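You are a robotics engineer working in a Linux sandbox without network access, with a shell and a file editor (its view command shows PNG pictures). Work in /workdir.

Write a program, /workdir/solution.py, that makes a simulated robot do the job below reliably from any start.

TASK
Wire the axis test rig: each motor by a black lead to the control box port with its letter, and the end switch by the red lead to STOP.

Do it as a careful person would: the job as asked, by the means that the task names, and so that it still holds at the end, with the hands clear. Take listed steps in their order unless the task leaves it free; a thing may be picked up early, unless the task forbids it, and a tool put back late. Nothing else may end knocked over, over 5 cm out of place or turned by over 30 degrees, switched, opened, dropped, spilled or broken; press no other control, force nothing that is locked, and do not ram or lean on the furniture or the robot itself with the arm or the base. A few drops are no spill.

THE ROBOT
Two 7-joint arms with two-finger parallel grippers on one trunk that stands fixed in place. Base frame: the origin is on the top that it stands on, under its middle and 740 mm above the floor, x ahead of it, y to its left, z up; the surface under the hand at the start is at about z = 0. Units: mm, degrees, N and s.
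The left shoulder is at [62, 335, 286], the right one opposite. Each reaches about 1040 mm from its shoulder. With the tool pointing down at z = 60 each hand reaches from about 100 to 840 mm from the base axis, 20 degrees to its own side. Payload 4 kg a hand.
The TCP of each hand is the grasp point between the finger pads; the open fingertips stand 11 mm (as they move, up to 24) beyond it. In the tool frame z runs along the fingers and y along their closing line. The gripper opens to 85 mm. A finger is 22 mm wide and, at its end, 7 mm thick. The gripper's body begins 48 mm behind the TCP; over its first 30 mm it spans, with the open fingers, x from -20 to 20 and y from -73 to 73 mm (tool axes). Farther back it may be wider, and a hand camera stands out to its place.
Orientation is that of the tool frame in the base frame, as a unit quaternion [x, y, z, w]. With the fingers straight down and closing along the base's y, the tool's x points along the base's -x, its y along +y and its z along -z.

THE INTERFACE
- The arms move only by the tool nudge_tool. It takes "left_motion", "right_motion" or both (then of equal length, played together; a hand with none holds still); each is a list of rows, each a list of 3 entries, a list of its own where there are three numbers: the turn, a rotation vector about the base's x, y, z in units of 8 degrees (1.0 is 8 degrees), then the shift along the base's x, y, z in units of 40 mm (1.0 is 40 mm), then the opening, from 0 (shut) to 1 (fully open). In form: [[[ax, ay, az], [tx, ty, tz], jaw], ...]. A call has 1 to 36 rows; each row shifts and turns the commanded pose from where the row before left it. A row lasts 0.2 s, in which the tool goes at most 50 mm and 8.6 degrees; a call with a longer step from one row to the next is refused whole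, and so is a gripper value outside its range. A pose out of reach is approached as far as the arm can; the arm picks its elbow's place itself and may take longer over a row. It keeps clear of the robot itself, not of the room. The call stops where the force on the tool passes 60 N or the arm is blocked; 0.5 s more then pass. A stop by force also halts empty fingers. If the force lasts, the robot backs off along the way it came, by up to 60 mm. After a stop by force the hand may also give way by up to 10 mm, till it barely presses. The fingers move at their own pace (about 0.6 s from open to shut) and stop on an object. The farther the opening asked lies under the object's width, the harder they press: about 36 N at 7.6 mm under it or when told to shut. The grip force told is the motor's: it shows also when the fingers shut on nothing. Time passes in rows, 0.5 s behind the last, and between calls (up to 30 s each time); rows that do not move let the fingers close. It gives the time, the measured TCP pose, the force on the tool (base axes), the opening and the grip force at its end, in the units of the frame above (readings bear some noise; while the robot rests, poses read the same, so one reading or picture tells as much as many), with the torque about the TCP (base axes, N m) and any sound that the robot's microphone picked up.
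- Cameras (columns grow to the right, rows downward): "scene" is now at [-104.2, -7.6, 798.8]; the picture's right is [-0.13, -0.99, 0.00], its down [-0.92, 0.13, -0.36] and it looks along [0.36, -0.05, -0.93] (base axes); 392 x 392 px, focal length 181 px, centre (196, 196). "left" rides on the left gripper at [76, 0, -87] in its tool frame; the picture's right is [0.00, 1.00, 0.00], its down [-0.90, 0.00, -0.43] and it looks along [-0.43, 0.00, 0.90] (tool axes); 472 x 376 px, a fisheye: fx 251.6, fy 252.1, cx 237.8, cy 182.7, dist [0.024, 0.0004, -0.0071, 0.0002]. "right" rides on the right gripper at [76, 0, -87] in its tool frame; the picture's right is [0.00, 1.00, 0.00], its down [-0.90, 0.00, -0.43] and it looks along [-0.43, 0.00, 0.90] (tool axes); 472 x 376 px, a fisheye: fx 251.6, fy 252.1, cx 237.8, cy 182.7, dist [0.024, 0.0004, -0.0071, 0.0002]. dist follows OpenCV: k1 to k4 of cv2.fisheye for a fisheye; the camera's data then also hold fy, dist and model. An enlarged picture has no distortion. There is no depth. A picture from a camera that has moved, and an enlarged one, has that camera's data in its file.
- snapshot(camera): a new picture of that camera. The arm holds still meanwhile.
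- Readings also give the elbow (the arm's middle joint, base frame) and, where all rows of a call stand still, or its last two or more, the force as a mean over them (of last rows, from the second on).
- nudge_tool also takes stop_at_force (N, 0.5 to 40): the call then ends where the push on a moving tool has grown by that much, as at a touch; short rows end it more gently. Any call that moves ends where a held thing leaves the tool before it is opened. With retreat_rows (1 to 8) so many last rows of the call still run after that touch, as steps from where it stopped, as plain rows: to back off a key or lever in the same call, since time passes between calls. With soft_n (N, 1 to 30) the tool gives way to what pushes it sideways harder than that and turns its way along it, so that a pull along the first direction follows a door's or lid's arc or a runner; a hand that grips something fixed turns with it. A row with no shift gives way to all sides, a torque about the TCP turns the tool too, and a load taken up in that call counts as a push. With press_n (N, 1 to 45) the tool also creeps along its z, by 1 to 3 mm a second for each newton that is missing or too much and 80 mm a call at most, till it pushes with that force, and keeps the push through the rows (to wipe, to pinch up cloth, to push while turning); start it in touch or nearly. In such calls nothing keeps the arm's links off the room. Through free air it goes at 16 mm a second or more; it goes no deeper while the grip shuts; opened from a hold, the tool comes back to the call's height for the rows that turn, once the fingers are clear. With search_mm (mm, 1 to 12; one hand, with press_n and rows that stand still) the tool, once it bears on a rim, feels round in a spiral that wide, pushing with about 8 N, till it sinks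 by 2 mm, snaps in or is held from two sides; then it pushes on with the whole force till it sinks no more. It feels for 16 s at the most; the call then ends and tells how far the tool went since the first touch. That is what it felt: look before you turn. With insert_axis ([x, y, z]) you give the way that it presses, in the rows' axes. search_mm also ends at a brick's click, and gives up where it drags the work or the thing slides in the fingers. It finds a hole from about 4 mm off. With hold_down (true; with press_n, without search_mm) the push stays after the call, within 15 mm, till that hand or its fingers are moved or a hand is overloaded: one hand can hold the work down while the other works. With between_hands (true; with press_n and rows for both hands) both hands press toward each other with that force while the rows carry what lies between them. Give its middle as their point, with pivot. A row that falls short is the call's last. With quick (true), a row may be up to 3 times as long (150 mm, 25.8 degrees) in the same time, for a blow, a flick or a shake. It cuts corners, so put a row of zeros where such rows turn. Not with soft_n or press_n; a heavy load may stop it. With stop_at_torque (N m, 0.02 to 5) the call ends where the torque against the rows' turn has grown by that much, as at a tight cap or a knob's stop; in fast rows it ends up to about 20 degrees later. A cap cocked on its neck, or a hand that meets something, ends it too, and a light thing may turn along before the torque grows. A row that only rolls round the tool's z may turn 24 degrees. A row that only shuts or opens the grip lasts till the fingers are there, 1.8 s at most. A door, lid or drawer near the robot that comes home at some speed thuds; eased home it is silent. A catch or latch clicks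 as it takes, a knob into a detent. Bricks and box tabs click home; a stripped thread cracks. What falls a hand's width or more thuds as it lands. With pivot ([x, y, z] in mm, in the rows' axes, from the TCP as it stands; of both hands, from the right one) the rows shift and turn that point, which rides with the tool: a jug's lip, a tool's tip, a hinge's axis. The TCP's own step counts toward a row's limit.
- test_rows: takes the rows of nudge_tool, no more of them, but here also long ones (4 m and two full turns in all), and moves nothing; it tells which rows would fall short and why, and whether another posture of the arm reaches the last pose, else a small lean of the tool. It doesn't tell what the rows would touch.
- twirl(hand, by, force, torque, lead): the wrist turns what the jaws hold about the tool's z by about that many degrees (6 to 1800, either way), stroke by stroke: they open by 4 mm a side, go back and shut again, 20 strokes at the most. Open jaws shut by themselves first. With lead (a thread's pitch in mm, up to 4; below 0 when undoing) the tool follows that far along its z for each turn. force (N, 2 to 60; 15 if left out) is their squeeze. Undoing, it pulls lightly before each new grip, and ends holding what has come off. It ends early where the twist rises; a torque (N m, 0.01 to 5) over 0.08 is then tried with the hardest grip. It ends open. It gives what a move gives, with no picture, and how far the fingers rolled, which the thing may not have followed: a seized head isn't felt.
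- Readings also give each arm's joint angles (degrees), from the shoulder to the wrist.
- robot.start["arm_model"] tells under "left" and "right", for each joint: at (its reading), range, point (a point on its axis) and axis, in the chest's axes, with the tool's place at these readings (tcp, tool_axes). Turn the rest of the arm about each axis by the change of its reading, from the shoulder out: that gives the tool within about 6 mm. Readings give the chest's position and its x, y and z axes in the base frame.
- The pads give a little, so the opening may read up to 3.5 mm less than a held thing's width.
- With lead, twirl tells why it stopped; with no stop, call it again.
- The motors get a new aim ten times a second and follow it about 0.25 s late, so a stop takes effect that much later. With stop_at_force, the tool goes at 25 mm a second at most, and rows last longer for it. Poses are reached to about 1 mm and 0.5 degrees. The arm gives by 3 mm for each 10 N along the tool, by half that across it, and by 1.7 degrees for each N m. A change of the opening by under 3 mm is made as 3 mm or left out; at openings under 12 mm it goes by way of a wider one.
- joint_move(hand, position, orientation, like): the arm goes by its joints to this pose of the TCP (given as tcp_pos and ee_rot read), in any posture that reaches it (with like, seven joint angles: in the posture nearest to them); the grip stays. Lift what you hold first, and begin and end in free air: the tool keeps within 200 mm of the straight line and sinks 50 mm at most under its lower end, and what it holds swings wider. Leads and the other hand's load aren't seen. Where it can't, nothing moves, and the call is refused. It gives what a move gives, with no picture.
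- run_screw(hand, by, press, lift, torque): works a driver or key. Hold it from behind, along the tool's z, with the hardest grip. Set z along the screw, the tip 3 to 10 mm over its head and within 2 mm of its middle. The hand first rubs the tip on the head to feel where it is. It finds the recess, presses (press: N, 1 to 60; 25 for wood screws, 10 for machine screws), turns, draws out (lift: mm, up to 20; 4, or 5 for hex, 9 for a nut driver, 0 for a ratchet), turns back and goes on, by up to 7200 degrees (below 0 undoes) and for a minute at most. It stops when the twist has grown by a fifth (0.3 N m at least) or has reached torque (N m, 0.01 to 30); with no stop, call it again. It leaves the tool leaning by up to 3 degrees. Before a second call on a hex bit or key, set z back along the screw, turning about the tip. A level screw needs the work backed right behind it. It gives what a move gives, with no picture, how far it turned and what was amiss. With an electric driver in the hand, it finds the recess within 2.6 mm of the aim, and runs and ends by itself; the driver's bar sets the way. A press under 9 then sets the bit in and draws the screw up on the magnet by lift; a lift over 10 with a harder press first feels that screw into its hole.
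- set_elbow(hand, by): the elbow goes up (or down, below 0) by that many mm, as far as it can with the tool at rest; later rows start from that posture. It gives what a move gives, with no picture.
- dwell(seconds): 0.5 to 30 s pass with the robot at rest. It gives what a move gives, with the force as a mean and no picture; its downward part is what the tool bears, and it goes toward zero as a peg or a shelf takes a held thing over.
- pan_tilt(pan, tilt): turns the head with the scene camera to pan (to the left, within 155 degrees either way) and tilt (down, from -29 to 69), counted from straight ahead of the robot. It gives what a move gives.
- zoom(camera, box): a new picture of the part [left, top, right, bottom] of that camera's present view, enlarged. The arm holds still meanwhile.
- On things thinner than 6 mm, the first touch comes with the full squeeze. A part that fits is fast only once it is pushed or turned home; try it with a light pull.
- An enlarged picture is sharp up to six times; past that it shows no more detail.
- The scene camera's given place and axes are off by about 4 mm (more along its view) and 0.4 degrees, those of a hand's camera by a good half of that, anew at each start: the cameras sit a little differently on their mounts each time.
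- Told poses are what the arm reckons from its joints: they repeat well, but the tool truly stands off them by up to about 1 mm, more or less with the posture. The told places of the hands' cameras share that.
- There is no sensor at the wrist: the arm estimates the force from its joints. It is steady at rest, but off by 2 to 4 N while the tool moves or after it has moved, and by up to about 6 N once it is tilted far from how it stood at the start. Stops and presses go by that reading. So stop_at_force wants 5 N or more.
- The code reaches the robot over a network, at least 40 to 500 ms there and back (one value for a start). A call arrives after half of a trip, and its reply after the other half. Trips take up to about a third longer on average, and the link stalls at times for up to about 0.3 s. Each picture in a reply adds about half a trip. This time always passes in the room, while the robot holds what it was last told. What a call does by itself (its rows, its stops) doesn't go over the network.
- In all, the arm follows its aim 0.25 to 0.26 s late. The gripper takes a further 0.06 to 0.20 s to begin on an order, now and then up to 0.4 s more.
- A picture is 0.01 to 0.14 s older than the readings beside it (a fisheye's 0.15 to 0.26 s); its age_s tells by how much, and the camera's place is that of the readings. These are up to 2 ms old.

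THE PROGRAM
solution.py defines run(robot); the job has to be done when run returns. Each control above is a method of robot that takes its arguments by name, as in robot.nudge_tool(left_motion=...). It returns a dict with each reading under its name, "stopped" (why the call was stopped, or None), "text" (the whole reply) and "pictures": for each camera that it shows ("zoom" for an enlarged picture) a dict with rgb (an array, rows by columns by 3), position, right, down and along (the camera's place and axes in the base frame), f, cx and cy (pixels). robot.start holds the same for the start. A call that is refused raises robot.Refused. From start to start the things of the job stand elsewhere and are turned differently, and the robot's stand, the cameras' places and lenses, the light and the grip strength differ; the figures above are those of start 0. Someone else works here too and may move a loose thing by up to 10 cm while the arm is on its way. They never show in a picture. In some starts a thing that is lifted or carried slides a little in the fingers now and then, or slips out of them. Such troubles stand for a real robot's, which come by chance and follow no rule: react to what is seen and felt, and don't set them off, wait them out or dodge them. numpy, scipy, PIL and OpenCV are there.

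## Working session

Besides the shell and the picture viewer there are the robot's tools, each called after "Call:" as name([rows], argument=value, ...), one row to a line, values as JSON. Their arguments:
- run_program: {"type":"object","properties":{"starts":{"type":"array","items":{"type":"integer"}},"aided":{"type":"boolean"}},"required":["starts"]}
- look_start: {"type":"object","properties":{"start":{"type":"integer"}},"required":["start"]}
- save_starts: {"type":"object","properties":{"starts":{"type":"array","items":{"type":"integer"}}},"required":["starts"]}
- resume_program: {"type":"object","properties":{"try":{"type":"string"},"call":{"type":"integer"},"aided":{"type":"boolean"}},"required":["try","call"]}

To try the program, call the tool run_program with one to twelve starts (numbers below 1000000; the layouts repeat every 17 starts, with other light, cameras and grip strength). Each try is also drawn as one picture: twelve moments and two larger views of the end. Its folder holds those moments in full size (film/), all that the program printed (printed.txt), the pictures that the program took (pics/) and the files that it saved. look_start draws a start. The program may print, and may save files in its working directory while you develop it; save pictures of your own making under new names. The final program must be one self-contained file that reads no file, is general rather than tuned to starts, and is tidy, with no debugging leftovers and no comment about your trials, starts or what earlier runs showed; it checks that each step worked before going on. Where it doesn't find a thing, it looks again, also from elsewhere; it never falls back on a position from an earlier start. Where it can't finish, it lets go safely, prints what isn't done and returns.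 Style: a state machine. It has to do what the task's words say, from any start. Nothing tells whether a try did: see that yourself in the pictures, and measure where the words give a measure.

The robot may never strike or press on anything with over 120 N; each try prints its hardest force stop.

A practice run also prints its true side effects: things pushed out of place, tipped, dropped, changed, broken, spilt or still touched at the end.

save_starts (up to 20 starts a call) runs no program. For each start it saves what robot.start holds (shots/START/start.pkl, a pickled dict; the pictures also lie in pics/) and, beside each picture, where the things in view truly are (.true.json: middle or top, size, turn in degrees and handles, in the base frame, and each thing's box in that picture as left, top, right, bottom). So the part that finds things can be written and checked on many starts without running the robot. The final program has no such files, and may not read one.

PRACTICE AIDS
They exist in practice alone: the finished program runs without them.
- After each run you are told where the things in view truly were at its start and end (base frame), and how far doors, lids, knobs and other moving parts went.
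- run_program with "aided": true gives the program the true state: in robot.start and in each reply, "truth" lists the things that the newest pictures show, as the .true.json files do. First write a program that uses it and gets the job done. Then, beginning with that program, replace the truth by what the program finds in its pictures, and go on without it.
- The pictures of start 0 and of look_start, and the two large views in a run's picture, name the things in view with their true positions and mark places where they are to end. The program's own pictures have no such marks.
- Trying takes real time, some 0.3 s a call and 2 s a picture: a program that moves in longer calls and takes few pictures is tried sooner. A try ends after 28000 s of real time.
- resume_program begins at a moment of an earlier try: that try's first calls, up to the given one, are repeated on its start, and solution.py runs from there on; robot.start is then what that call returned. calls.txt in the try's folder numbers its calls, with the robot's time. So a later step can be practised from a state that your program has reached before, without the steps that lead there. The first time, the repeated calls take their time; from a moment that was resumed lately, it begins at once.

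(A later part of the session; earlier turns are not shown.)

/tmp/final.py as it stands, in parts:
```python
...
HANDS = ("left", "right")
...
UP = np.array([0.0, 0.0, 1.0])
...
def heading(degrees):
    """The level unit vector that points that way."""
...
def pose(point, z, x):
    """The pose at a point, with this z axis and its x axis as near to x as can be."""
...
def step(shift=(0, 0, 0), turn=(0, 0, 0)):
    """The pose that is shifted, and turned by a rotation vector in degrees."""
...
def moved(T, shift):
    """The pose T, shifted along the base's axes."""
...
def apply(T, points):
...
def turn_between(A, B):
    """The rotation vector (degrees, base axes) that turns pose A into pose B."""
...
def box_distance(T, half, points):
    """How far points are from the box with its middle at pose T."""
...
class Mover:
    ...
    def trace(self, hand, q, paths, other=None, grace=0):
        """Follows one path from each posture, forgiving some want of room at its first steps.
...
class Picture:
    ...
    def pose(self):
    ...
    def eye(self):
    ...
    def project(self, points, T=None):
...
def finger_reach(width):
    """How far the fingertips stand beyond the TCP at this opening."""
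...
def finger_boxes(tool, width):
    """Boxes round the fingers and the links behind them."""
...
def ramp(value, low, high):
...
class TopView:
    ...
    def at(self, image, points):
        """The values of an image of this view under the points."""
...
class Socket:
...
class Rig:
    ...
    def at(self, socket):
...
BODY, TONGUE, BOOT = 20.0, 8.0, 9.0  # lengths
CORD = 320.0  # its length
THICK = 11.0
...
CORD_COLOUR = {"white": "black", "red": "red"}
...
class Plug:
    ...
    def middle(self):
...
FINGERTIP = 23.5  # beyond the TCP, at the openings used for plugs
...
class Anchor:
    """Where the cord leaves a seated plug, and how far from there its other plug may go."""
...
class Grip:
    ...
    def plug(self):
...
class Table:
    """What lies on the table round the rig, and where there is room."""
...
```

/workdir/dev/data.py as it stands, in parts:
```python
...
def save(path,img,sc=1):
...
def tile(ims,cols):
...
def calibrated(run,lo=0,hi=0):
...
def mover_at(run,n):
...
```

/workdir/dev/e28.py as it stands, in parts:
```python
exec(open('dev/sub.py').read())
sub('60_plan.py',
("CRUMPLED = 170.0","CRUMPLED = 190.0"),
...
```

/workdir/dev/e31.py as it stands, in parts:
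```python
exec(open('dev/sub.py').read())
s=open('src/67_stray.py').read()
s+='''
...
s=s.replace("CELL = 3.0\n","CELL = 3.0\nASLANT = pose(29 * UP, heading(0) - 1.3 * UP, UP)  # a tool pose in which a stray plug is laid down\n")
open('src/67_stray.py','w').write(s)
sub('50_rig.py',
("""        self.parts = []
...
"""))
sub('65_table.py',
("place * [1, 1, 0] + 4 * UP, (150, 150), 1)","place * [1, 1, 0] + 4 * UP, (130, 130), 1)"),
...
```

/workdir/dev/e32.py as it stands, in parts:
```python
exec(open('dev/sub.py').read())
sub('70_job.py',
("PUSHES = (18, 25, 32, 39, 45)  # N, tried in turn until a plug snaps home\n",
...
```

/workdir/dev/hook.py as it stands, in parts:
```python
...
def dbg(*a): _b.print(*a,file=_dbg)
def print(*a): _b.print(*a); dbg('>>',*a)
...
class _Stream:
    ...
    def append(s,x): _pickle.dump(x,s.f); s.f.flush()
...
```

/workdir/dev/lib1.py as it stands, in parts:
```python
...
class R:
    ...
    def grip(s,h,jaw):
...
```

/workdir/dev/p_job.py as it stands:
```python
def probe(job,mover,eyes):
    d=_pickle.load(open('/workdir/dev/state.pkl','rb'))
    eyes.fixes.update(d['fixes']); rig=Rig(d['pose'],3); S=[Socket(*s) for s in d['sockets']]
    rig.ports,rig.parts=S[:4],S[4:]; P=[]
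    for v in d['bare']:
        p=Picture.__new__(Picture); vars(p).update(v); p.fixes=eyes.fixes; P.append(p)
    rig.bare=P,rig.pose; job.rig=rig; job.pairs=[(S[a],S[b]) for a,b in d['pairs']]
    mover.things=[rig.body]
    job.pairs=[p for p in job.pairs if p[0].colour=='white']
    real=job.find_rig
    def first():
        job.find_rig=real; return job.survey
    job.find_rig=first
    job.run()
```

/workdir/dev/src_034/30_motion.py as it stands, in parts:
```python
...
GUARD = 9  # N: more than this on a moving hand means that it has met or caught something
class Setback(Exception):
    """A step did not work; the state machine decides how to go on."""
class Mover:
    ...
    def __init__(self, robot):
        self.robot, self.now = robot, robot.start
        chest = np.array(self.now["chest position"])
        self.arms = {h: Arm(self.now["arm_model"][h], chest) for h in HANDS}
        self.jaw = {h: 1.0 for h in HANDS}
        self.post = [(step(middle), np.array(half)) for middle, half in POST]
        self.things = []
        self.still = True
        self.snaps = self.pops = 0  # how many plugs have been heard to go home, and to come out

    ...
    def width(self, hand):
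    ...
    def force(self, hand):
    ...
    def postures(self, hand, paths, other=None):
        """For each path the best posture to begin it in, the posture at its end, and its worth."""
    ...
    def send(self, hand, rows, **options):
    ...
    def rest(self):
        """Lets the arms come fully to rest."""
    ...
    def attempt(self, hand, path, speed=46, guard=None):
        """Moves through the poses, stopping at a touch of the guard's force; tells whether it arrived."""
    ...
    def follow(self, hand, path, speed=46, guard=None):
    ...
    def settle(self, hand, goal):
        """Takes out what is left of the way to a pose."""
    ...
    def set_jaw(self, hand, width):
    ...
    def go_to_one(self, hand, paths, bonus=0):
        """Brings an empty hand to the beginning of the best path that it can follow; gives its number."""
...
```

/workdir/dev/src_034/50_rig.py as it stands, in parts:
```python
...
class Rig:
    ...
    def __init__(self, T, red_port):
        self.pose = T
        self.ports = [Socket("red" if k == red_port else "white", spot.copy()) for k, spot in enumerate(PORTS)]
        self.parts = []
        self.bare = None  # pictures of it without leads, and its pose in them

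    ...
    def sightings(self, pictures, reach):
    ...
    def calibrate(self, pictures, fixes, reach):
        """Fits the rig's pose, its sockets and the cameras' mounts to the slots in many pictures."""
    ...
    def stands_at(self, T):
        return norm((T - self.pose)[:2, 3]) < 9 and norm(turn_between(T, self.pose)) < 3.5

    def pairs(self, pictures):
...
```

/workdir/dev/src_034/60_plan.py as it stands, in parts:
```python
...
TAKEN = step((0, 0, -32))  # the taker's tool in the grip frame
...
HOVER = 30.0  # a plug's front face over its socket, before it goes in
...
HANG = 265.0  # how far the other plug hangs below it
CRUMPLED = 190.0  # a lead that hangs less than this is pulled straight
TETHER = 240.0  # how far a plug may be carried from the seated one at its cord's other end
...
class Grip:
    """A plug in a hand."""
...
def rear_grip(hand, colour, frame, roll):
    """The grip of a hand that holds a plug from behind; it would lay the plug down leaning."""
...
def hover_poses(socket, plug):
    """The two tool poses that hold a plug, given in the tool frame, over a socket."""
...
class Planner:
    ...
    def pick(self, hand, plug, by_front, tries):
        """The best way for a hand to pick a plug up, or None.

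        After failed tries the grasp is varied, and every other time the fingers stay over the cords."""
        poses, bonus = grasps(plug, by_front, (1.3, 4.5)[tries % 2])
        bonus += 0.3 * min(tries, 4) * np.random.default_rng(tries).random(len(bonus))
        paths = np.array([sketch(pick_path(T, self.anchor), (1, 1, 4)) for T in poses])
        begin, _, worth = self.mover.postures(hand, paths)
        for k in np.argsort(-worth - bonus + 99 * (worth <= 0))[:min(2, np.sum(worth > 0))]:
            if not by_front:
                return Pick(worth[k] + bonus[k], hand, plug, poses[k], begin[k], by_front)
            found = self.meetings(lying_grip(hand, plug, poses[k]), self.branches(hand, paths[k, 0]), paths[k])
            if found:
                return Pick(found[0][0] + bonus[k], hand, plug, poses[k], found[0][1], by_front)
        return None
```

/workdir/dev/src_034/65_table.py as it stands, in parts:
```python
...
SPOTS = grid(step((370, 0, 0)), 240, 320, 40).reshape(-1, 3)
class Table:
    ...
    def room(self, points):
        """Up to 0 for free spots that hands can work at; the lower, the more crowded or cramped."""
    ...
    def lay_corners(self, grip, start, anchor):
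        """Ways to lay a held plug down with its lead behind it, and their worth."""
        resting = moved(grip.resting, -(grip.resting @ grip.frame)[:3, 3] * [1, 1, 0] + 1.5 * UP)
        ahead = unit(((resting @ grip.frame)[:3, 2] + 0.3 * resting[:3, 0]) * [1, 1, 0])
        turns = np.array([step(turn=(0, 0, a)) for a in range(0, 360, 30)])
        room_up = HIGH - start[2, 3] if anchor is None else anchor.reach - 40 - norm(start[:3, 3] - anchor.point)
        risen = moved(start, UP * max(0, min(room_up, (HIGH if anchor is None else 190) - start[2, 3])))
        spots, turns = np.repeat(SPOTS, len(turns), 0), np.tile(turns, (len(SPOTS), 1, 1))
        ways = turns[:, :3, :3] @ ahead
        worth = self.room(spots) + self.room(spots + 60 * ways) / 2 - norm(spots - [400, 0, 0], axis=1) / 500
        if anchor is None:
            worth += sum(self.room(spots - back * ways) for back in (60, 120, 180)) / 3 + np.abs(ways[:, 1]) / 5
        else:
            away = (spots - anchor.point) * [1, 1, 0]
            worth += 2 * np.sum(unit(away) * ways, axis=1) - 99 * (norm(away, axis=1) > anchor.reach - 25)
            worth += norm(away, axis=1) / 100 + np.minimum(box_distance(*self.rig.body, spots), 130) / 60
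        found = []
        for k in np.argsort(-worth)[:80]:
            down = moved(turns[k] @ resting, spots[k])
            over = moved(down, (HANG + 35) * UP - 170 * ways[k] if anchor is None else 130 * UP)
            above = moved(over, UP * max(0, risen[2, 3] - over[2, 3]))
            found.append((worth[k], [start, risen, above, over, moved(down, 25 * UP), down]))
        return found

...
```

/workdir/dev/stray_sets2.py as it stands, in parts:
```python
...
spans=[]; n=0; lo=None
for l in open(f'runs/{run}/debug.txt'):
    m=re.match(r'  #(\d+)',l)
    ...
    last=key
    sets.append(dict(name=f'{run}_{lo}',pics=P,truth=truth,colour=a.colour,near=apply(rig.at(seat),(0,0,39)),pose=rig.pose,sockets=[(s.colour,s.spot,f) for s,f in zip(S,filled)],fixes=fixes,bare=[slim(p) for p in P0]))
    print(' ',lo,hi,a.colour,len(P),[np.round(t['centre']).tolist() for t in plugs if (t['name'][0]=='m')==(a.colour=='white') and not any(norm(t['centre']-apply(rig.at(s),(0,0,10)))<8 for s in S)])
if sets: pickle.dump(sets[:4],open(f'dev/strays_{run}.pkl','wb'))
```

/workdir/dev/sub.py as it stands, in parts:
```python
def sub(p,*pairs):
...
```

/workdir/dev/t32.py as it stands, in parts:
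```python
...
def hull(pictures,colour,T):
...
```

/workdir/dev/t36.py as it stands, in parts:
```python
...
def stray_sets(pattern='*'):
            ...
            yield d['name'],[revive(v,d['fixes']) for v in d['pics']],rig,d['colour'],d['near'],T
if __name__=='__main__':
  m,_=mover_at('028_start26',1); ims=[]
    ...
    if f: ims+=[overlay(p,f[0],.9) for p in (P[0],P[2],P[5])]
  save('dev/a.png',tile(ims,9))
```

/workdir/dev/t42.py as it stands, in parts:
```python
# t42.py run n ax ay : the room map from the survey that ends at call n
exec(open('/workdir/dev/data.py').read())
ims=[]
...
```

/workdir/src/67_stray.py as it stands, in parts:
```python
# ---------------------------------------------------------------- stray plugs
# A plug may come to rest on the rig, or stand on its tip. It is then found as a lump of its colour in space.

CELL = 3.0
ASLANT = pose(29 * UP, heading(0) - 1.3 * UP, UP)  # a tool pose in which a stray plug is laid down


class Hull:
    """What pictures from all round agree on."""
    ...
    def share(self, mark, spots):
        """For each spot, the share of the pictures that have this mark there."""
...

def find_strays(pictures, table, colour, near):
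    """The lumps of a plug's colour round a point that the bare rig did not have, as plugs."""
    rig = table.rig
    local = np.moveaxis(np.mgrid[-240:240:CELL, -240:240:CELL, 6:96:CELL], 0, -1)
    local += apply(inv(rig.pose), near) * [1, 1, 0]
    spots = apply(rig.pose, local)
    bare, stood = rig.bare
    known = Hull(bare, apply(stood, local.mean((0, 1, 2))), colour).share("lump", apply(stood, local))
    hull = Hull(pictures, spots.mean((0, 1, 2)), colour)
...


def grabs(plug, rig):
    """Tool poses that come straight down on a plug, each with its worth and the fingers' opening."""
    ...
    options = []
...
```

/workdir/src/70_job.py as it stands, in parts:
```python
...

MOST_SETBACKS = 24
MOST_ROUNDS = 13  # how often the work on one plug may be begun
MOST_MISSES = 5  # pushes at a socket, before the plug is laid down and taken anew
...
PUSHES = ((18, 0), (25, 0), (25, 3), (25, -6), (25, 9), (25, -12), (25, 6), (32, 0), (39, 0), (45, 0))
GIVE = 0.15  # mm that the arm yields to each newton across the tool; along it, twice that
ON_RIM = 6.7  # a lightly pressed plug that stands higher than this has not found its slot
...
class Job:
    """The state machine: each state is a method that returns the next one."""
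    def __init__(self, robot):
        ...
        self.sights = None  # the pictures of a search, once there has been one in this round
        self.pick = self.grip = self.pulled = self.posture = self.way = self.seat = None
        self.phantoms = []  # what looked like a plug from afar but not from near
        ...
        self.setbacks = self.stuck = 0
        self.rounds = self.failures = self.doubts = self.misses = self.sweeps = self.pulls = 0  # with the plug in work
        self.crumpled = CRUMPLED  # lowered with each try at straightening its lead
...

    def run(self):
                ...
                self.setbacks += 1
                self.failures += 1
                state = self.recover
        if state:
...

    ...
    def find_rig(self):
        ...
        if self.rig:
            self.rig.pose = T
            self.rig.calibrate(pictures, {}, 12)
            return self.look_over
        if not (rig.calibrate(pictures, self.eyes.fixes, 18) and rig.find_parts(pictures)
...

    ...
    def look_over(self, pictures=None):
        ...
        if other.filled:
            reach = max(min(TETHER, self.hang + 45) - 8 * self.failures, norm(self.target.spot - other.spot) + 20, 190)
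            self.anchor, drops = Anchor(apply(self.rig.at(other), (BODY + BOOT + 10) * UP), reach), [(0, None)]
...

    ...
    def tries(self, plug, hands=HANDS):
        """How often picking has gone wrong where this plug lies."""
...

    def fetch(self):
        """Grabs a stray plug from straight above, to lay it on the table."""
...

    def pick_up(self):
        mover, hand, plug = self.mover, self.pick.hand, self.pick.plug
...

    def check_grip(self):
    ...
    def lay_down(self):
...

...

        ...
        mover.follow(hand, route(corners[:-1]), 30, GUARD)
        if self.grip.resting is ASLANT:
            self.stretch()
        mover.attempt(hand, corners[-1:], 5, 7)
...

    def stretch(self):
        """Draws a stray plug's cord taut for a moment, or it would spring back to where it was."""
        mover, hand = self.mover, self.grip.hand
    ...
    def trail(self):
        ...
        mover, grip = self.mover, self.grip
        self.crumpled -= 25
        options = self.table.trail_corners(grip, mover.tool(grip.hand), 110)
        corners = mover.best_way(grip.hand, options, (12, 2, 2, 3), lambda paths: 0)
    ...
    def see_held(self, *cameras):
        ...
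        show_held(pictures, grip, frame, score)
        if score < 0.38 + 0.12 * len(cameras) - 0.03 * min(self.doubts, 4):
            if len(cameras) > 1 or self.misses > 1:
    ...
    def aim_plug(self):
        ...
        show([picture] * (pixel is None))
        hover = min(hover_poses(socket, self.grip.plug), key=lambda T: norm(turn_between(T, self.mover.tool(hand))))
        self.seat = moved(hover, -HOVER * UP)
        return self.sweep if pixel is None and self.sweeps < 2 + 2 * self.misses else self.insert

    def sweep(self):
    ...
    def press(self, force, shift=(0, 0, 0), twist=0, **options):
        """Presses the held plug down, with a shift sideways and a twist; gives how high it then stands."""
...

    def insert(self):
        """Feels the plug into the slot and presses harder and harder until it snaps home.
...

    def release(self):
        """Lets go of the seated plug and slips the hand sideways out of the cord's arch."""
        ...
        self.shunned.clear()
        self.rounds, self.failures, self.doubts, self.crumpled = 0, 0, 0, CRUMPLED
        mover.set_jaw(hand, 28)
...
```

```bash
cd /workdir; cat >> dev/data.py <<'E'
def filled_at(run,call,S):
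    import re
    n=0; spot=None; filled=[False]*len(S)
    for l in open(f'/workdir/runs/{run}/debug.txt'):
        m=re.match(r'  #(\d+)',l)
        if m: n=int(m.group(1))
        if n>call: break
        if l.startswith('TARGET'): spot=np.array(l.split('[')[1].split(']')[0].split(),float)
        if l.startswith('STATE release'): filled[int(np.argmin([norm(s.spot-spot) for s in S]))]=True
    return filled
def slim(p): return {k:(v.astype(np.uint8) if k=='rgb' else v) for k,v in vars(p).items() if k in('camera','rgb','told','f','middle','balls','fingers','n')}
def first_round(pics):
    P0=[pics[6]]
    for p in pics[7:]:
        if p.camera=='scene': break
        P0.append(p)
    return P0
E
cat > dev/mkstate.py <<'E'
# mkstate.py run n : the job's knowledge at call n, for a probe
exec(open('/workdir/dev/data.py').read())
run,n=sys.argv[1],int(sys.argv[2])
start,pics,fixes,rig,ok=calibrated(run)
P0=first_round(pics); pairs=rig.pairs(P0); S=rig.ports+rig.parts
filled=filled_at(run,n,S); m,_=mover_at(run,n)
print(filled,m.now['time'])
pickle.dump(dict(pose=rig.pose,sockets=[(s.colour,s.spot,f) for s,f in zip(S,filled)],pairs=[(S.index(a),S.index(b)) for a,b in pairs],fixes=fixes,
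  bare=[slim(p) for p in P0]),open('/workdir/dev/state.pkl','wb'))
E
cat > dev/stray_sets3.py <<'E'
exec(open('/workdir/dev/data.py').read())
import re
run=sys.argv[1]; which=list(map(int,sys.argv[2:]))
spans=[]; n=0; lo=None
for l in open(f'runs/{run}/debug.txt'):
    m=re.match(r'  #(\d+)',l)
    if m: n=int(m.group(1))
    if l.startswith('STATE'):
        if lo is not None: spans.append((lo+1,n)); lo=None
        if 'search' in l: lo=n
start,pics,fixes,rig,ok=calibrated(run,1,5000); P0=first_round(pics); sets=[]
for lo,hi in [spans[k] for k in which]:
    P=[slim(p) for p in pics if lo<=p.n<=hi]
    S=rig.ports+rig.parts; filled=filled_at(run,lo,S)
    pairs=rig.pairs(P0); a,b=[p for p in pairs if filled[S.index(p[0])]!=filled[S.index(p[1])]][0]
    seat=a if filled[S.index(a)] else b
    sets.append(dict(name=f'{run}_{lo}',pics=P,truth=[],colour=a.colour,near=apply(rig.at(seat),(0,0,39)),pose=rig.pose,sockets=[(s.colour,s.spot,f) for s,f in zip(S,filled)],fixes=fixes,bare=[slim(p) for p in P0]))
    print(run,lo,hi,a.colour,len(P))
pickle.dump(sets,open(f'dev/strays_{run}.pkl','wb'))
E
python dev/stray_sets3.py 034_start111 0 1 6; python dev/stray_sets3.py 034_start102 0 2 6; python dev/stray_sets3.py 034_start105 0; python dev/stray_sets3.py 034_start104 0; python dev/stray_sets3.py 034_start106 0;  python dev/stray_sets3.py 034_start103 0; ls -la dev/strays_*
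```

```text
034_start111 317 353 white 9
034_start111 628 659 white 8
034_start111 940 975 white 9
034_start102 493 528 white 9
034_start102 633 667 white 9
034_start102 835 868 white 9
034_start105 711 748 white 9
034_start104 408 444 white 9
034_start106 644 676 white 9
034_start103 1481 1516 red 9
-rw-r--r-- 1 agent agent 23345882 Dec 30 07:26 dev/strays_021_start0.pkl
-rw-r--r-- 1 agent agent 11690299 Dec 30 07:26 dev/strays_021_start12.pkl
-rw-r--r-- 1 agent agent 11690465 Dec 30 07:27 dev/strays_021_start8.pkl
-rw-r--r-- 1 agent agent 11690465 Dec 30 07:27 dev/strays_028_start21.pkl
-rw-r--r-- 1 agent agent 46656501 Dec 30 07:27 dev/strays_028_start24.pkl
-rw-r--r-- 1 agent agent 57638272 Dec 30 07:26 dev/strays_032.pkl
-rw-r--r-- 1 agent agent 34990619 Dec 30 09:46 dev/strays_034_start102.pkl
-rw-r--r-- 1 agent agent 11687095 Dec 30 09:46 dev/strays_034_start103.pkl
-rw-r--r-- 1 agent agent 11687094 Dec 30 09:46 dev/strays_034_start104.pkl
-rw-r--r-- 1 agent agent 11687094 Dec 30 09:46 dev/strays_034_start105.pkl
-rw-r--r-- 1 agent agent 11687094 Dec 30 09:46 dev/strays_034_start106.pkl
-rw-r--r-- 1 agent agent 34318383 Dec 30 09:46 dev/strays_034_start111.pkl
```

```bash
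cd /workdir; cat > dev/t43.py <<'E'
exec(open('/workdir/dev/t36.py').read().split("if __name__")[0])
STRIDE=6.0
def trace_cord(hull, mark, root):
    """Follows a cord from the boot of a seated plug, keeping the best courses at each stride."""
    bends = np.array([step()] + [step(turn=angle * heading(a)) for angle in (17, 36) for a in range(0, 360, 40)])[:, :3, :3]
    courses, frames, worth = root[None, None], np.eye(3)[None], np.zeros(1)
    for _ in range(int(CORD / STRIDE) - 3):
        turned = frames[:, None] @ bends
        ahead = courses[:, None, -1] + STRIDE * turned[..., 2]
        own = norm(ahead[:, :, None] - courses[:, None, :-3], axis=-1).min(-1, initial=99)
        gain = hull.share(mark, ahead) * ramp(own, 4, 9) - 0.7 * (1 - bends[:, 2, 2]) - 9 * (ahead[..., 2] < 0)
        total = (worth[:, None] + gain).ravel()
        order = np.argsort(-total)
        cells = np.c_[ahead.reshape(-1, 3) / 3, turned[..., 2].reshape(-1, 3) * 2].round()[order]
        kept = order[np.sort(np.unique(cells, axis=0, return_index=True)[1])[:600]]
        parent, bend = np.divmod(kept, len(bends))
        courses = np.concatenate([courses[parent], ahead[parent, bend, None]], 1)
        frames, worth = turned[parent, bend], total[kept]
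    return courses[0]
if __name__=='__main__':
  ims=[]
  for name,P,rig,col,near,T in stray_sets(sys.argv[1] if len(sys.argv)>1 else '*'):
    t0=time.time(); hull=Hull(P,near*[1,1,0]+48*UP,col)
    c=trace_cord(hull,CORD_COLOUR[col],near-10*UP); sh=hull.share(CORD_COLOUR[col],c)
    print(name,col,round(time.time()-t0,1),c[-1].round(),[np.round(t['centre']).tolist() for t in T if norm(t['centre']-near)<300],(sh[::3]*10).round().astype(int))
    for p in (P[0],P[2]):
        im=(np.sqrt(np.clip(p.rgb,0,255)/255)*255).astype(np.uint8); mid=(c.max(0)+c.min(0))/2
        u=p.project(mid); r=p.f*130/norm(mid-p.eye); s=165/r
        M=np.array([[s,0,165-s*u[0]],[0,s,165-s*u[1]]]); im=cv2.warpAffine(im,M,(330,330),flags=cv2.INTER_CUBIC)
        for k,v in enumerate(p.project(c)): cv2.circle(im,tuple(np.round((M@np.r_[v,1])*16).astype(int)),20,(0,255,0) if k<33 else (255,0,255),-1,cv2.LINE_AA,4)
        cv2.putText(im,name,(2,12),0,.4,(255,255,0),1); ims.append(im)
  save('dev/a.png',tile(ims,6))
E
python dev/t43.py '034*'
```

```text
034_start102_493 white 2.6 [ 181. -158.   40.] [] [9 7 9 9 8 8 8 9 7 9 7 5 7 8 7 6 6]
034_start102_633 white 2.0 [ 292. -199.   71.] [] [9 9 8 8 7 6 7 7 9 9 8 7 6 7 5 5 5]
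034_start102_835 white 2.1 [ 287. -232.  124.] [] [9 8 8 8 8 7 7 6 7 9 9 6 2 5 5 7 6]
034_start103_1481 red 2.1 [428. 153.   6.] [] [9 8 9 9 7 9 9 9 9 8 8 8 8 5 9 9 9]
034_start104_408 white 2.2 [298. -31.  36.] [] [9 8 8 8 7 8 8 9 8 8 6 5 6 6 4 6 6]
034_start105_711 white 2.1 [287.  62.  95.] [] [9 9 8 8 7 7 8 8 9 7 5 3 4 5 6 9 8]
034_start106_644 white 2.2 [190. -10. 110.] [] [9 8 8 8 7 9 9 9 8 9 8 9 8 8 9 9 9]
034_start111_317 white 2.2 [ 350. -251.   62.] [] [9 9 4 3 4 4 3 4 4 5 4 3 3 4 4 5 7]
034_start111_628 white 2.1 [ 367. -324.   28.] [] [9 9 9 9 9 9 9 9 9 9 9 9 9 9 9 9 9]
034_start111_940 white 2.2 [ 393. -311.   22.] [] [9 9 9 9 9 9 9 9 9 9 9 9 9 9 9 8 9]
```

View /workdir/dev/a.png

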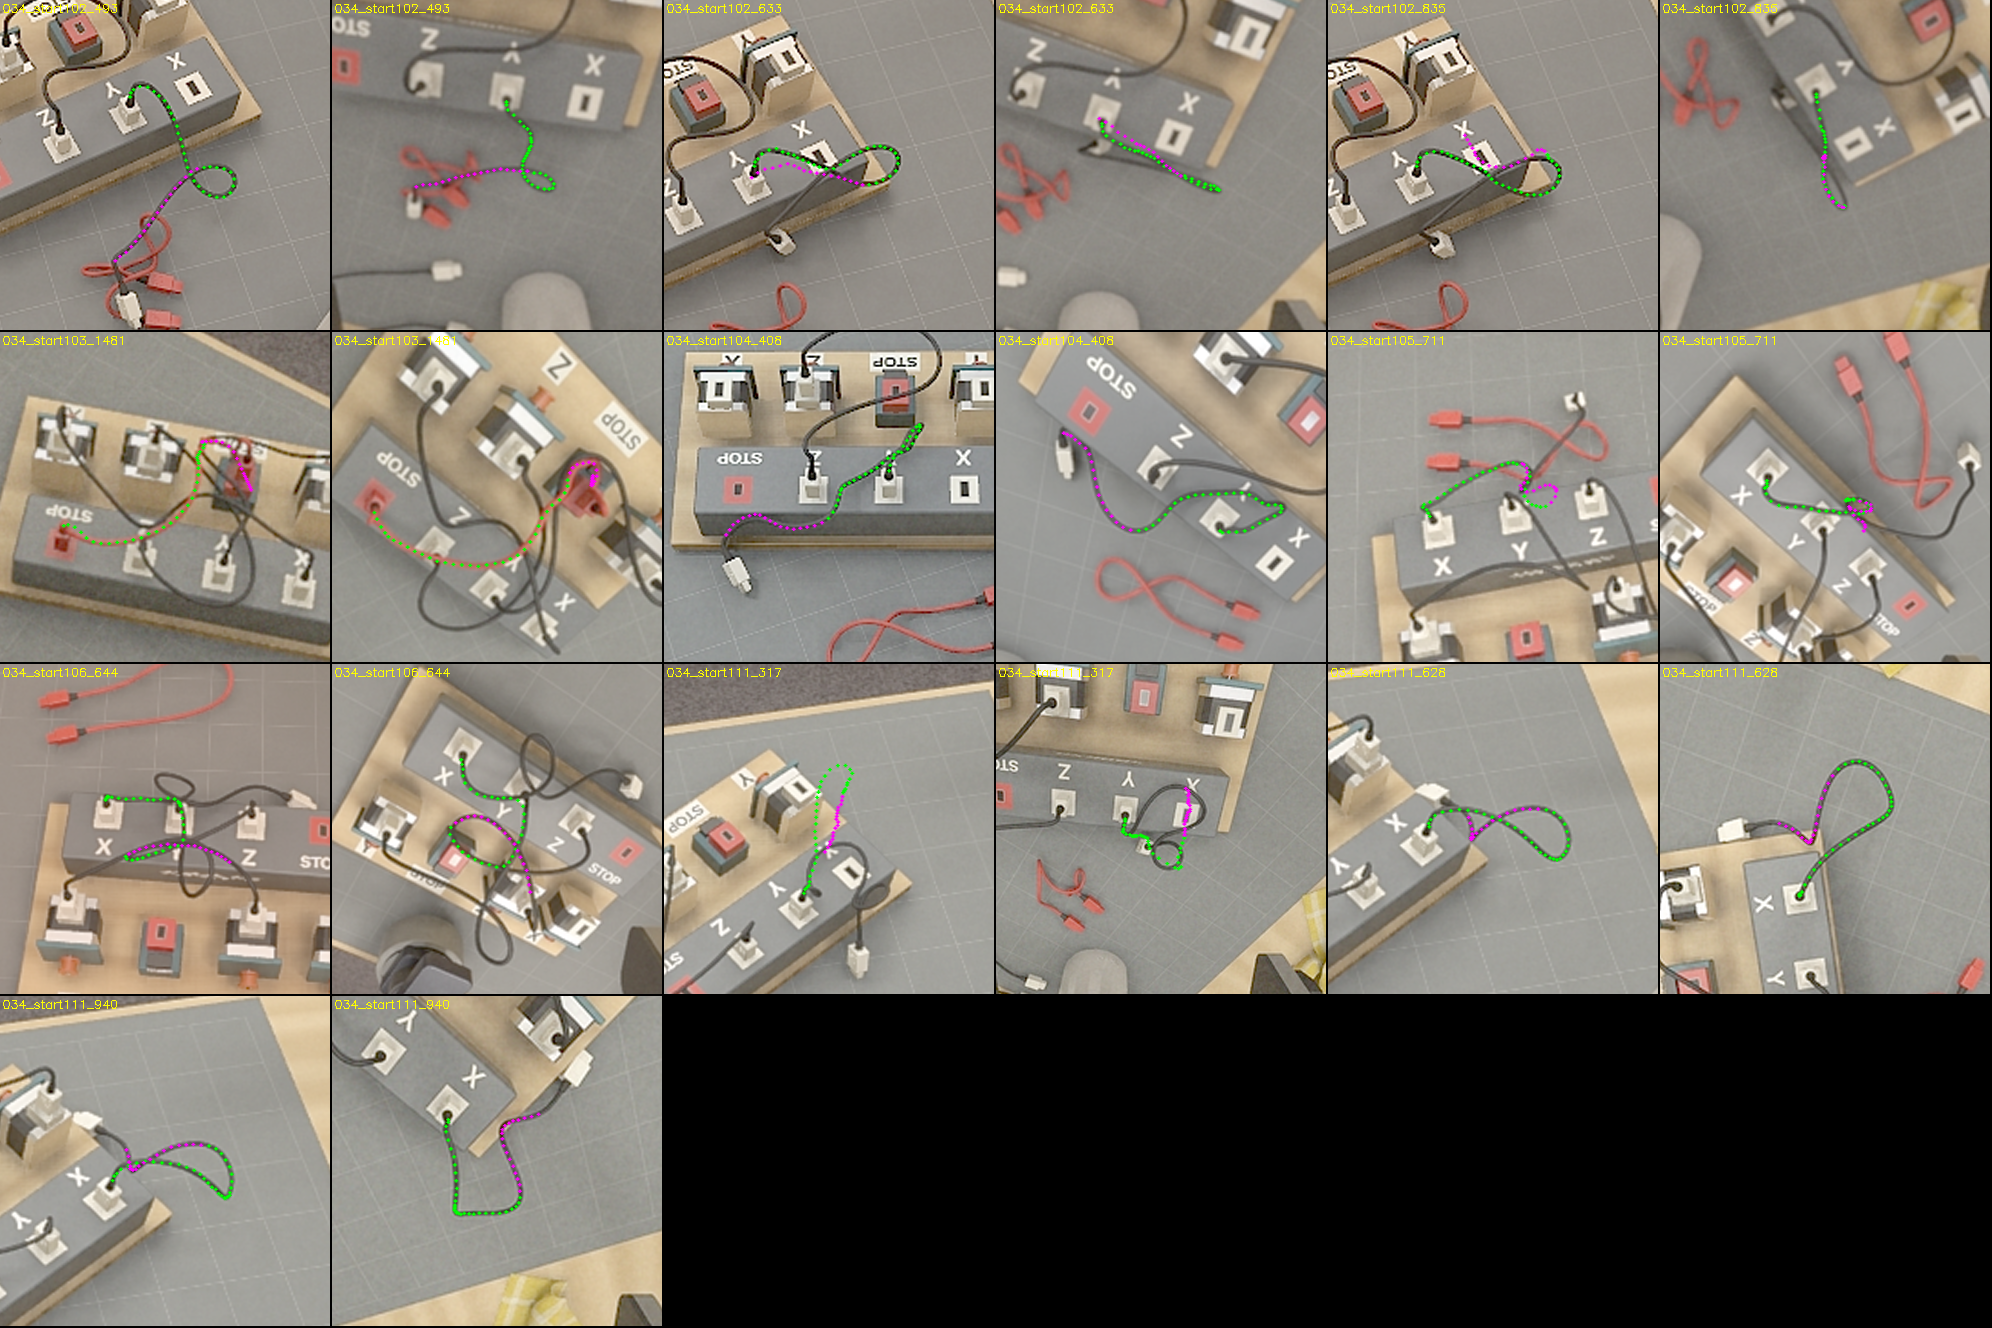

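```bash
cd /workdir; cat dev/sub.py; cat > /tmp/e1.py <<'E'
exec(open('dev/sub.py').read())
sub('67_stray.py',
('''# A plug may come to rest on the rig, or stand on its tip. It is then found as a lump of its colour in space.

CELL = 3.0
''','''# A plug may come to rest on the rig, or stand on its tip. It is then found as a lump of its colour in space.
# Where the fingers can't get at it, it is drawn out by its cord.

CELL = 3.0
STRIDE = 6.0  # between the points of a traced cord
'''),
('''def find_strays(pictures, table, colour, near):''','''    def trace(self, mark, root):
        """The course of a cord that rises from a point, as far as it shows clearly."""
        turns = [0 * UP] + [angle * heading(a) for angle in (17, 36) for a in range(0, 360, 40)]
        bends = Rotation.from_rotvec(turns, degrees=True).as_matrix()
        courses, frames, worth = root[None, None], np.eye(3)[None], np.zeros(1)
        for _ in range(int(CORD / STRIDE) - 3):
            turned = frames[:, None] @ bends
            ahead = courses[:, None, -1] + STRIDE * turned[..., 2]
            from_itself = norm(ahead[:, :, None] - courses[:, None, :-3], axis=-1).min(-1, initial=99)
            gain = self.share(mark, ahead) * ramp(from_itself, 4, 9) + 0.7 * bends[:, 2, 2] - 9 * (ahead[..., 2] < 0)
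            worth = (worth[:, None] + gain).ravel()
            order = np.argsort(-worth)
            cells = np.c_[ahead.reshape(-1, 3) / CELL, 2 * turned[..., 2].reshape(-1, 3)].round()[order]
            kept = order[np.sort(np.unique(cells, axis=0, return_index=True)[1])[:600]]
            parent, bend = np.divmod(kept, len(bends))
            courses = np.concatenate([courses[parent], ahead[parent, bend, None]], 1)
            frames, worth = turned[parent, bend], worth[kept]
        clear = ndimage.uniform_filter(self.share(mark, courses[0]), 5) > 0.6
        return courses[0][np.logical_and.accumulate(clear)]


def find_strays(pictures, table, colour, near):'''),
(('def grabs(plug, rig):',None),'''def cord_holds(pictures, colour, near):
    """Pieces of the far half of the cord that leaves a seated plug, as if they were plugs, and how far along."""
    course = Hull(pictures, near * [1, 1, 0.5], colour).trace(CORD_COLOUR[colour], near - 10 * UP)
    return [(Plug(colour, pose(course[k], course[k + 1] - course[k - 1], UP + 0.01) @ step((0, 0, BODY / 2))),
             k * STRIDE) for k in range(int(150 / STRIDE), len(course) - 1, 3)]


def grabs(plug, rig, depth):
    """Tool poses that come down on a plug to that depth under its middle, each with its worth and opening."""
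    cube = np.array(list(itertools.product((-1, 0, 1), repeat=3)))
    options = []
    for yaw, lean, aside in itertools.product(range(0, 360, 15), (0, -22, 22), (0, -6, 6)):
        T = pose(plug.middle, -UP, heading(yaw)) @ step(turn=(0, lean, 0)) @ step((aside, 0, depth - FINGERTIP))
        T = T @ step((0, 0, min(0, apply(T, [(-10, 0, FINGERTIP), (10, 0, FINGERTIP)])[:, 2].min() - 1)))
        end_on = abs(T[:3, 1] @ plug.pose[:3, 2])
        opening = 30 + 22 * end_on
        fingers = np.concatenate([apply(box, half * cube) for box, half in finger_boxes(T, opening)])
        gap = min(box_distance(*solid, fingers).min() for solid in rig.solids)
        options.append((min(gap, 2) / 3 - 1.5 * end_on - abs(lean) / 100 - abs(aside) / 30, T, opening))
    return options
'''))
E
tail -c 300 src/67_stray.py | od -c | tail -3
```

```text
def sub(p,*pairs):
    p='/workdir/src/'+p; s=open(p).read()
    for a,b in pairs:
        if isinstance(a,tuple):
            assert s.count(a[0])==1,(p,a,s.count(a[0]))
            i=s.index(a[0]); j=s.index(a[1],i) if a[1] else len(s); s=s[:i]+b+s[j:]
        else:
            assert s.count(a)==1,(p,a,s.count(a)); s=s.replace(a,b)
    open(p,'w').write(s)
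0000420   p   e   n   i   n   g   )   )  \n                   r   e   t
0000440   u   r   n       o   p   t   i   o   n   s  \n
0000454
```

```bash
cd /workdir; cat >> /tmp/e1.py <<'E'
sub('67_stray.py',
('''ASLANT = pose(29 * UP, heading(0) - 1.3 * UP, UP)  # a tool pose in which a stray plug is laid down
''','''ASLANT = pose(29 * UP, heading(0) - 1.3 * UP, UP)  # a tool pose in which a stray plug is laid down
UPRIGHT = pose(50 * UP, -UP, heading(0))  # and one in which a cord is let go
'''))
sub('70_job.py',
('''MOST_SETBACKS = 24
MOST_ROUNDS = 13 ''','''MOST_SETBACKS = 40
MOST_ROUNDS = 22 '''),
('self.rounds = self.failures = self.doubts = self.misses = self.sweeps = self.pulls = 0  # with the plug in work',
 'self.rounds = self.tugs = self.doubts = self.misses = self.sweeps = self.pulls = 0  # with the plug in work'),
('''                self.failures += 1
''','''                self.tugs += bool(self.grip and self.mover.now["stopped"])
'''),
('self.hang + 45) - 8 * self.failures','self.hang + 45) - 10 * self.tugs'),
('self.rounds, self.failures, self.doubts','self.rounds, self.tugs, self.doubts'),
('''            self.rig.pose = T
            self.rig.calibrate(pictures, {}, 12)
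''','''            self.rig.find_again(T, pictures)
'''),
(('    def fetch(self):','    def pick_up(self):'),'''    def stray_grabs(self):
        """The best ways to grab a stray plug or its cord: worth, pose, opening, the piece and how far along it is."""
        colour, near = self.target.colour, self.anchor.point
        strays = [(plug.score - 0.03 * self.tries(plug), plug)
                  for plug in find_strays(self.sights, self.table, colour, near)
                  if all(norm((plug.middle - other.middle)[:2]) > 15 for other in self.strangers)]
        dbg("STRAYS", [(p.middle, round(float(s), 2)) for s, p in strays])
        score, plug = max(strays, key=lambda stray: stray[0], default=(0, None))
        holds = [(plug, CORD, 1.5, 3)] * bool(score > 0.48) + [
            (piece, along, along / CORD - piece.pose[2, 2] ** 2, 10)
            for piece, along in cord_holds(self.sights, colour, near)]
        options = [(worth + bonus - 0.6 * self.tries(piece) + 0.2 * self.chance.random(), T, opening, piece, along)
                   for piece, along, bonus, depth in holds for worth, T, opening in grabs(piece, self.rig, depth)]
        return sorted(options, key=lambda option: -option[0])[:60]

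    def fetch(self):
        """Grabs a stray plug from above, or else its cord, to lay it on the table."""
        mover, options = self.mover, self.stray_grabs()
        if not options:
            return self.find_none
        worth = np.array([option[0] for option in options])
        nears = [T @ step((0, 0, -max(90 - T[2, 3], 35))) for _, T, *_ in options]
        paths = np.array([[moved(T, UP * max(220 - T[2, 3], 0)), T] for T in nears])
        eases = {hand: mover.postures(hand, paths)[2] for hand in HANDS}
        hand = max(HANDS, key=lambda hand: (eases[hand] + worth - 9 * (eases[hand] < 0)).max() + self.chance.random() / 2)
        k = mover.go_to_one(hand, paths, 2 * worth)
        _, grab, opening, piece, along = options[k]
        self.shunned.append((piece.middle, hand))
        mover.set_jaw(hand, opening)
        if not mover.attempt(hand, [nears[k], grab @ step((0, 0, np.clip(grab[2, 3] - 26, 0, 4)))], 3, 5):
            mover.attempt(hand, [mover.tool(hand) @ step((0, 0, finger_reach(opening) - FINGERTIP - 2))])
        mover.set_jaw(hand, 0)
        dbg("GRAB", along, piece.middle, piece.pose[:3, 2], worth[k], grab[:3, 2], (inv(grab) @ mover.tool(hand))[:3, 3], mover.width(hand))
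        if not (THICK - 4.5 if along == CORD else 1.2) < mover.width(hand) < BODY + TONGUE:
            raise Setback("the fingers missed the stray lead")
        frame = inv(mover.tool(hand)) @ piece.pose
        mover.attempt(hand, [nears[k], moved(nears[k], UP * max(0, 130 - nears[k][2, 3]))], 4, GUARD)
        if mover.now["stopped"]:
            raise Setback("what the fingers have grabbed does not come up")
        self.grip = Grip(hand, piece.colour, frame, 0, ASLANT if along == CORD else UPRIGHT)
        self.anchor.reach = min(self.anchor.reach, along)
        return self.lay_down

'''),
('''        if self.grip.resting is ASLANT:
''','''        if self.anchor:
'''),
('''"""Draws a stray plug's cord taut for a moment, or it would spring back to where it was."""''',
 '''"""Draws a plugged-in lead taut for a moment, or it would spring back when it is let go."""'''),
('        self.crumpled -= 25\n','        self.crumpled = min(self.crumpled - 25, 165)\n'),
('if score < 0.38 + 0.12 * len(cameras) - 0.03 * min(self.doubts, 4):','if score < 0.44 + 0.06 * len(cameras) - 0.02 * min(self.doubts, 4):'),
('''        hover = min(hover_poses(socket, self.grip.plug), key=lambda T: norm(turn_between(T, self.mover.tool(hand))))
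        self.seat = moved(hover, -HOVER * UP)
        return self.sweep if pixel is None and self.sweeps < 2 + 2 * self.misses else self.insert
''','''        self.slot = socket
        return self.sweep if pixel is None and self.sweeps < 2 + 2 * self.misses else self.insert

    @property
    def seat(self):
        """The tool pose at which the held plug would be home."""
        tool = self.mover.tool(self.grip.hand)
        hover = min(hover_poses(self.slot, self.grip.plug), key=lambda T: norm(turn_between(T, tool)))
        return moved(hover, -HOVER * UP)
'''),
('self.pick = self.grip = self.pulled = self.posture = self.way = self.seat = None','self.pick = self.grip = self.pulled = self.posture = self.way = self.slot = None'),
(('    def insert(self):','    def release(self):'),'''    def press_home(self, height, foot, idle):
        """Presses harder and harder until the plug snaps home, then takes the load off; gives its height.

        Under the push the arm also gives sideways, which would cock the plug; that is steered out.
        A plug that sticks all the same is twisted a little to and fro."""
        mover, hand = self.mover, self.grip.hand
        for push, twist in PUSHES:
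            if mover.snaps or height < -3.5 or (push > 25 and height > min(ON_RIM - 2 + self.misses, ON_RIM)):
                break
            drift = (mover.tool(hand) - foot) @ self.grip.frame[:, 3] - GIVE * np.r_[mover.force(hand) - idle, 0]
            height = self.press(push, np.clip(-drift, -1.5, 1.5).tolist(), twist)
        for _ in range(4):
            load = (mover.force(hand) - idle)[2]
            if load > 5:
                mover.send(hand, [[[0, 0, 0], [0, 0, 2 * GIVE * load / 40], 0]])
        return height

    def holds_fast(self):
        """Tries to lift the plug with a light pull; tells whether it stayed in the slot."""
        mover, hand = self.mover, self.grip.hand
        before = mover.tool(hand)
        mover.attempt(hand, [moved(self.seat, HOVER * UP)], 2.5, GUARD)
        if (mover.tool(hand) - before)[2, 3] > 5 or before[2, 3] - self.seat[2, 3] > ON_RIM - 2:
            return False
        mover.attempt(hand, [before], 2.5)
        return True

    def insert(self):
        """Feels the plug into the slot and presses it home."""
        mover, hand = self.mover, self.grip.hand
        start = moved(self.seat, (TONGUE + 4) * UP)
        mover.follow(hand, [start], 10, GUARD)
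        mover.settle(hand, start)
        mover.rest()
        idle, mover.snaps = mover.force(hand), 0
        dbg("START", (inv(self.seat) @ mover.tool(hand))[:3, 3], turn_between(self.seat, mover.tool(hand)))
        mover.attempt(hand, [self.seat], 5, 6)
        dbg("TOUCH", (inv(self.seat) @ mover.tool(hand))[:3, 3])
        foot = mover.tool(hand)
        height = self.press(12)
        if not mover.snaps and height > ON_RIM:
            height = self.press(18, search_mm=3.5)
            foot = mover.tool(hand)
        height = self.press_home(height, foot, idle)
        if mover.snaps:
            return self.release
        if self.holds_fast():
            return self.regrip
        self.misses += 1
        if self.misses >= MOST_MISSES or height < -3.5:
            raise Setback("the plug does not go in")
        return self.aim_plug

    def regrip(self):
        """Takes a fresh, upright hold of a plug that sticks in its slot, and presses it again."""
        mover, hand, roll = self.mover, self.grip.hand, self.grip.roll
        self.grip = rear_grip(hand, self.grip.colour, inv(TAKEN), roll)
        mover.set_jaw(hand, 28)
        mover.attempt(hand, [moved(self.seat, 2 * UP)], 3, GUARD)
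        mover.rest()
        idle = mover.force(hand)
        mover.set_jaw(hand, 0)
        self.check_grip()
        self.press_home(2, mover.tool(hand), idle)
        if mover.snaps or self.holds_fast():
            return self.release
        raise Setback("the plug does not go in")

'''))
sub('30_motion.py',('# how many plugs have been heard to go home, and to come out','# plugs heard of late to go home, and to come out'))
sub('50_rig.py',
('''        self.pose = T
        self.ports =''','''        self.pose = self.glimpse = T  # as measured, and as the head saw it then
        self.ports ='''),
('''        return norm((T - self.pose)[:2, 3]) < 9 and norm(turn_between(T, self.pose)) < 3.5
''','''        return any(norm((T - known)[:2, 3]) < 9 and norm(turn_between(T, known)) < 3.5
                   for known in (self.pose, self.glimpse))

    def find_again(self, T, pictures):
        """Measures the pose anew: from the old one if the open slots still show there, else from a glimpse."""
        before, count = self.pose, len(self.sightings(pictures, 12))
        self.pose = self.glimpse = T
        if count >= max(3, 0.8 * len(self.sightings(pictures, 12))):
            self.pose = before
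        self.calibrate(pictures, {}, 12)
'''))
sub('60_plan.py',
('CRUMPLED = 190.0','CRUMPLED = 245.0'),
('''        begin, _, worth = self.mover.postures(hand, paths)
        for k in np.argsort(-worth - bonus''','''        begin, _, worth = self.mover.postures(hand, paths)
        worth[bonus < -4] = -1
        for k in np.argsort(-worth - bonus'''))
sub('65_table.py',
('''            worth += norm(away, axis=1) / 100 + np.minimum(box_distance(*self.rig.body, spots), 130) / 60
        found = []
        for k in np.argsort(-worth)[:80]:
            down''','''            worth += norm(away, axis=1) / 100 + np.minimum(box_distance(*self.rig.body, spots), 130) / 60
            worth += self.room(spots) - 5 * self.view.at(self.litter, spots)
        rank = np.argsort(np.argsort(-worth.reshape(len(SPOTS), -1))).ravel()
        found = []
        for k in np.argsort(99 * (rank > 3) - worth)[:160]:
            down'''))
E
python /tmp/e1.py && dev/build.sh && grep -n "snaps" src/*.py | head -20
```

```text
src/30_motion.py:25:        self.snaps = self.pops = 0  # plugs heard of late to go home, and to come out
src/30_motion.py:125:        self.snaps += heard.count("snap")
src/70_job.py:8:# Pushes (N), each with a twist of the plug (degrees); they are tried in turn until it snaps home.
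src/70_job.py:586:        """Presses harder and harder until the plug snaps home, then takes the load off; gives its height.
src/70_job.py:592:            if mover.snaps or height < -3.5 or (push > 25 and height > min(ON_RIM - 2 + self.misses, ON_RIM)):
src/70_job.py:619:        idle, mover.snaps = mover.force(hand), 0
src/70_job.py:625:        if not mover.snaps and height > ON_RIM:
src/70_job.py:629:        if mover.snaps:
src/70_job.py:649:        if mover.snaps or self.holds_fast():
```

```bash
cd /workdir; cat > dev/t44.py <<'E'
exec(open('/workdir/dev/t36.py').read().split("if __name__")[0])
def dbg(*a): pass
m,_=mover_at('034_start111',627); ims=[]
for name,P,rig,col,near,T in stray_sets(sys.argv[1]):
    j=Job.__new__(Job); j.mover=m; j.rig=rig; m.things=[rig.body]; j.table=Table(P[:1],rig,m); j.sights=P; j.strangers=[]; j.shunned=[]; j.chance=np.random.default_rng(0)
    j.target=Socket(col,None); j.anchor=Anchor(near,240); t0=time.time()
    for rep in range(3):
        o=j.stray_grabs()
        if not o: print(name,'none'); break
        w,T,op,piece,along=o[0]; j.shunned.append((piece.middle,'left'))
        print(name,round(time.time()-t0,1),round(w,2),along,piece.middle.round(),piece.pose[:3,2],'toolz',T[:3,2],round(op))
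        p=P[2]; im=(np.sqrt(np.clip(p.rgb,0,255)/255)*255).astype(np.uint8)
        u=p.project(piece.middle); r=p.f*80/norm(piece.middle-p.eye); s=130/r
        M=np.array([[s,0,130-s*u[0]],[0,s,130-s*u[1]]]); im=cv2.warpAffine(im,M,(260,260),flags=cv2.INTER_CUBIC)
        for side in(-1,1):
            q=p.project(apply(T,[(x,side*(op/2+y),FINGERTIP) for x,y in((-11,0),(11,0),(11,7),(-11,7))]))
            cv2.polylines(im,[np.round(np.c_[q,np.ones(4)]@M.T).astype(np.int32)],True,(0,255,0),1)
        cv2.putText(im,name[4:],(2,12),0,.4,(255,255,0),1); ims.append(im)
save('dev/a.png',tile(ims,6))
E
python dev/t44.py '034_start1[01][125]'
```

```text
034_start102_493 5.8 2.35 320.0 [ 148. -162.   26.] [-0.86 -0.23 -0.45] toolz [ 0.  0. -1.] 30
034_start102_493 11.6 1.66 320.0 [ 148. -162.   26.] [-0.86 -0.23 -0.45] toolz [ 0.  0. -1.] 30
034_start102_493 17.3 2.33 320.0 [  72. -210.    6.] [ 0.26 -0.97  0.  ] toolz [ 0.  0. -1.] 30
034_start102_633 5.2 2.37 320.0 [  72. -210.    6.] [ 0.26 -0.97  0.  ] toolz [ 0.  0. -1.] 30
034_start102_633 10.4 1.7 320.0 [  72. -210.    6.] [ 0.26 -0.97  0.  ] toolz [ 0.  0. -1.] 30
034_start102_633 15.6 1.12 320.0 [  72. -210.    6.] [ 0.26 -0.97  0.  ] toolz [ 0.  0. -1.] 30
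034_start102_835 5.5 2.37 320.0 [  72. -210.    6.] [ 0.26 -0.97  0.  ] toolz [ 0.  0. -1.] 30
034_start102_835 11.3 1.73 320.0 [  72. -210.    6.] [ 0.26 -0.97  0.  ] toolz [ 0.  0. -1.] 30
034_start102_835 17.0 1.1 320.0 [  72. -210.    6.] [ 0.26 -0.97  0.  ] toolz [ 0.  0. -1.] 30
034_start105_711 5.4 2.35 320.0 [384.  22.  11.] [ 0.31  0.08 -0.95] toolz [ 0.  0. -1.] 30
034_start105_711 10.6 1.75 320.0 [384.  22.  11.] [ 0.31  0.08 -0.95] toolz [ 0.  0. -1.] 30
034_start105_711 15.8 1.13 320.0 [384.  22.  11.] [ 0.31  0.08 -0.95] toolz [ 0.  0. -1.] 30
034_start111_317 5.1 2.29 320.0 [ 263. -265.   25.] [-0.64  0.   -0.77] toolz [ 0.  0. -1.] 30
034_start111_317 10.3 1.74 320.0 [ 263. -265.   25.] [-0.64  0.   -0.77] toolz [ 0.  0. -1.] 30
034_start111_317 15.3 1.14 320.0 [ 263. -265.   25.] [-0.64  0.   -0.77] toolz [ 0.  0. -1.] 30
034_start111_628 5.4 1.3 222.0 [ 337. -335.   74.] [-0.09  0.94 -0.32] toolz [ 0.  0. -1.] 32
034_start111_628 10.8 1.11 168.0 [ 317. -378.   69.] [0.96 0.14 0.24] toolz [ 0.  0. -1.] 32
034_start111_628 16.4 1.13 294.0 [ 360. -324.   29.] [ 0.96 -0.12 -0.27] toolz [ 0.  0. -1.] 33
034_start111_940 6.1 1.37 222.0 [ 361. -327.   68.] [-0.07  0.97 -0.24] toolz [ 0.  0. -1.] 32
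034_start111_940 12.4 1.24 186.0 [ 356. -362.   64.] [0.46 0.8  0.4 ] toolz [ 0.  0. -1.] 30
034_start111_940 19.0 1.2 150.0 [ 327. -368.   54.] [ 0.87 -0.45 -0.17] toolz [ 0.  0. -1.] 31
```

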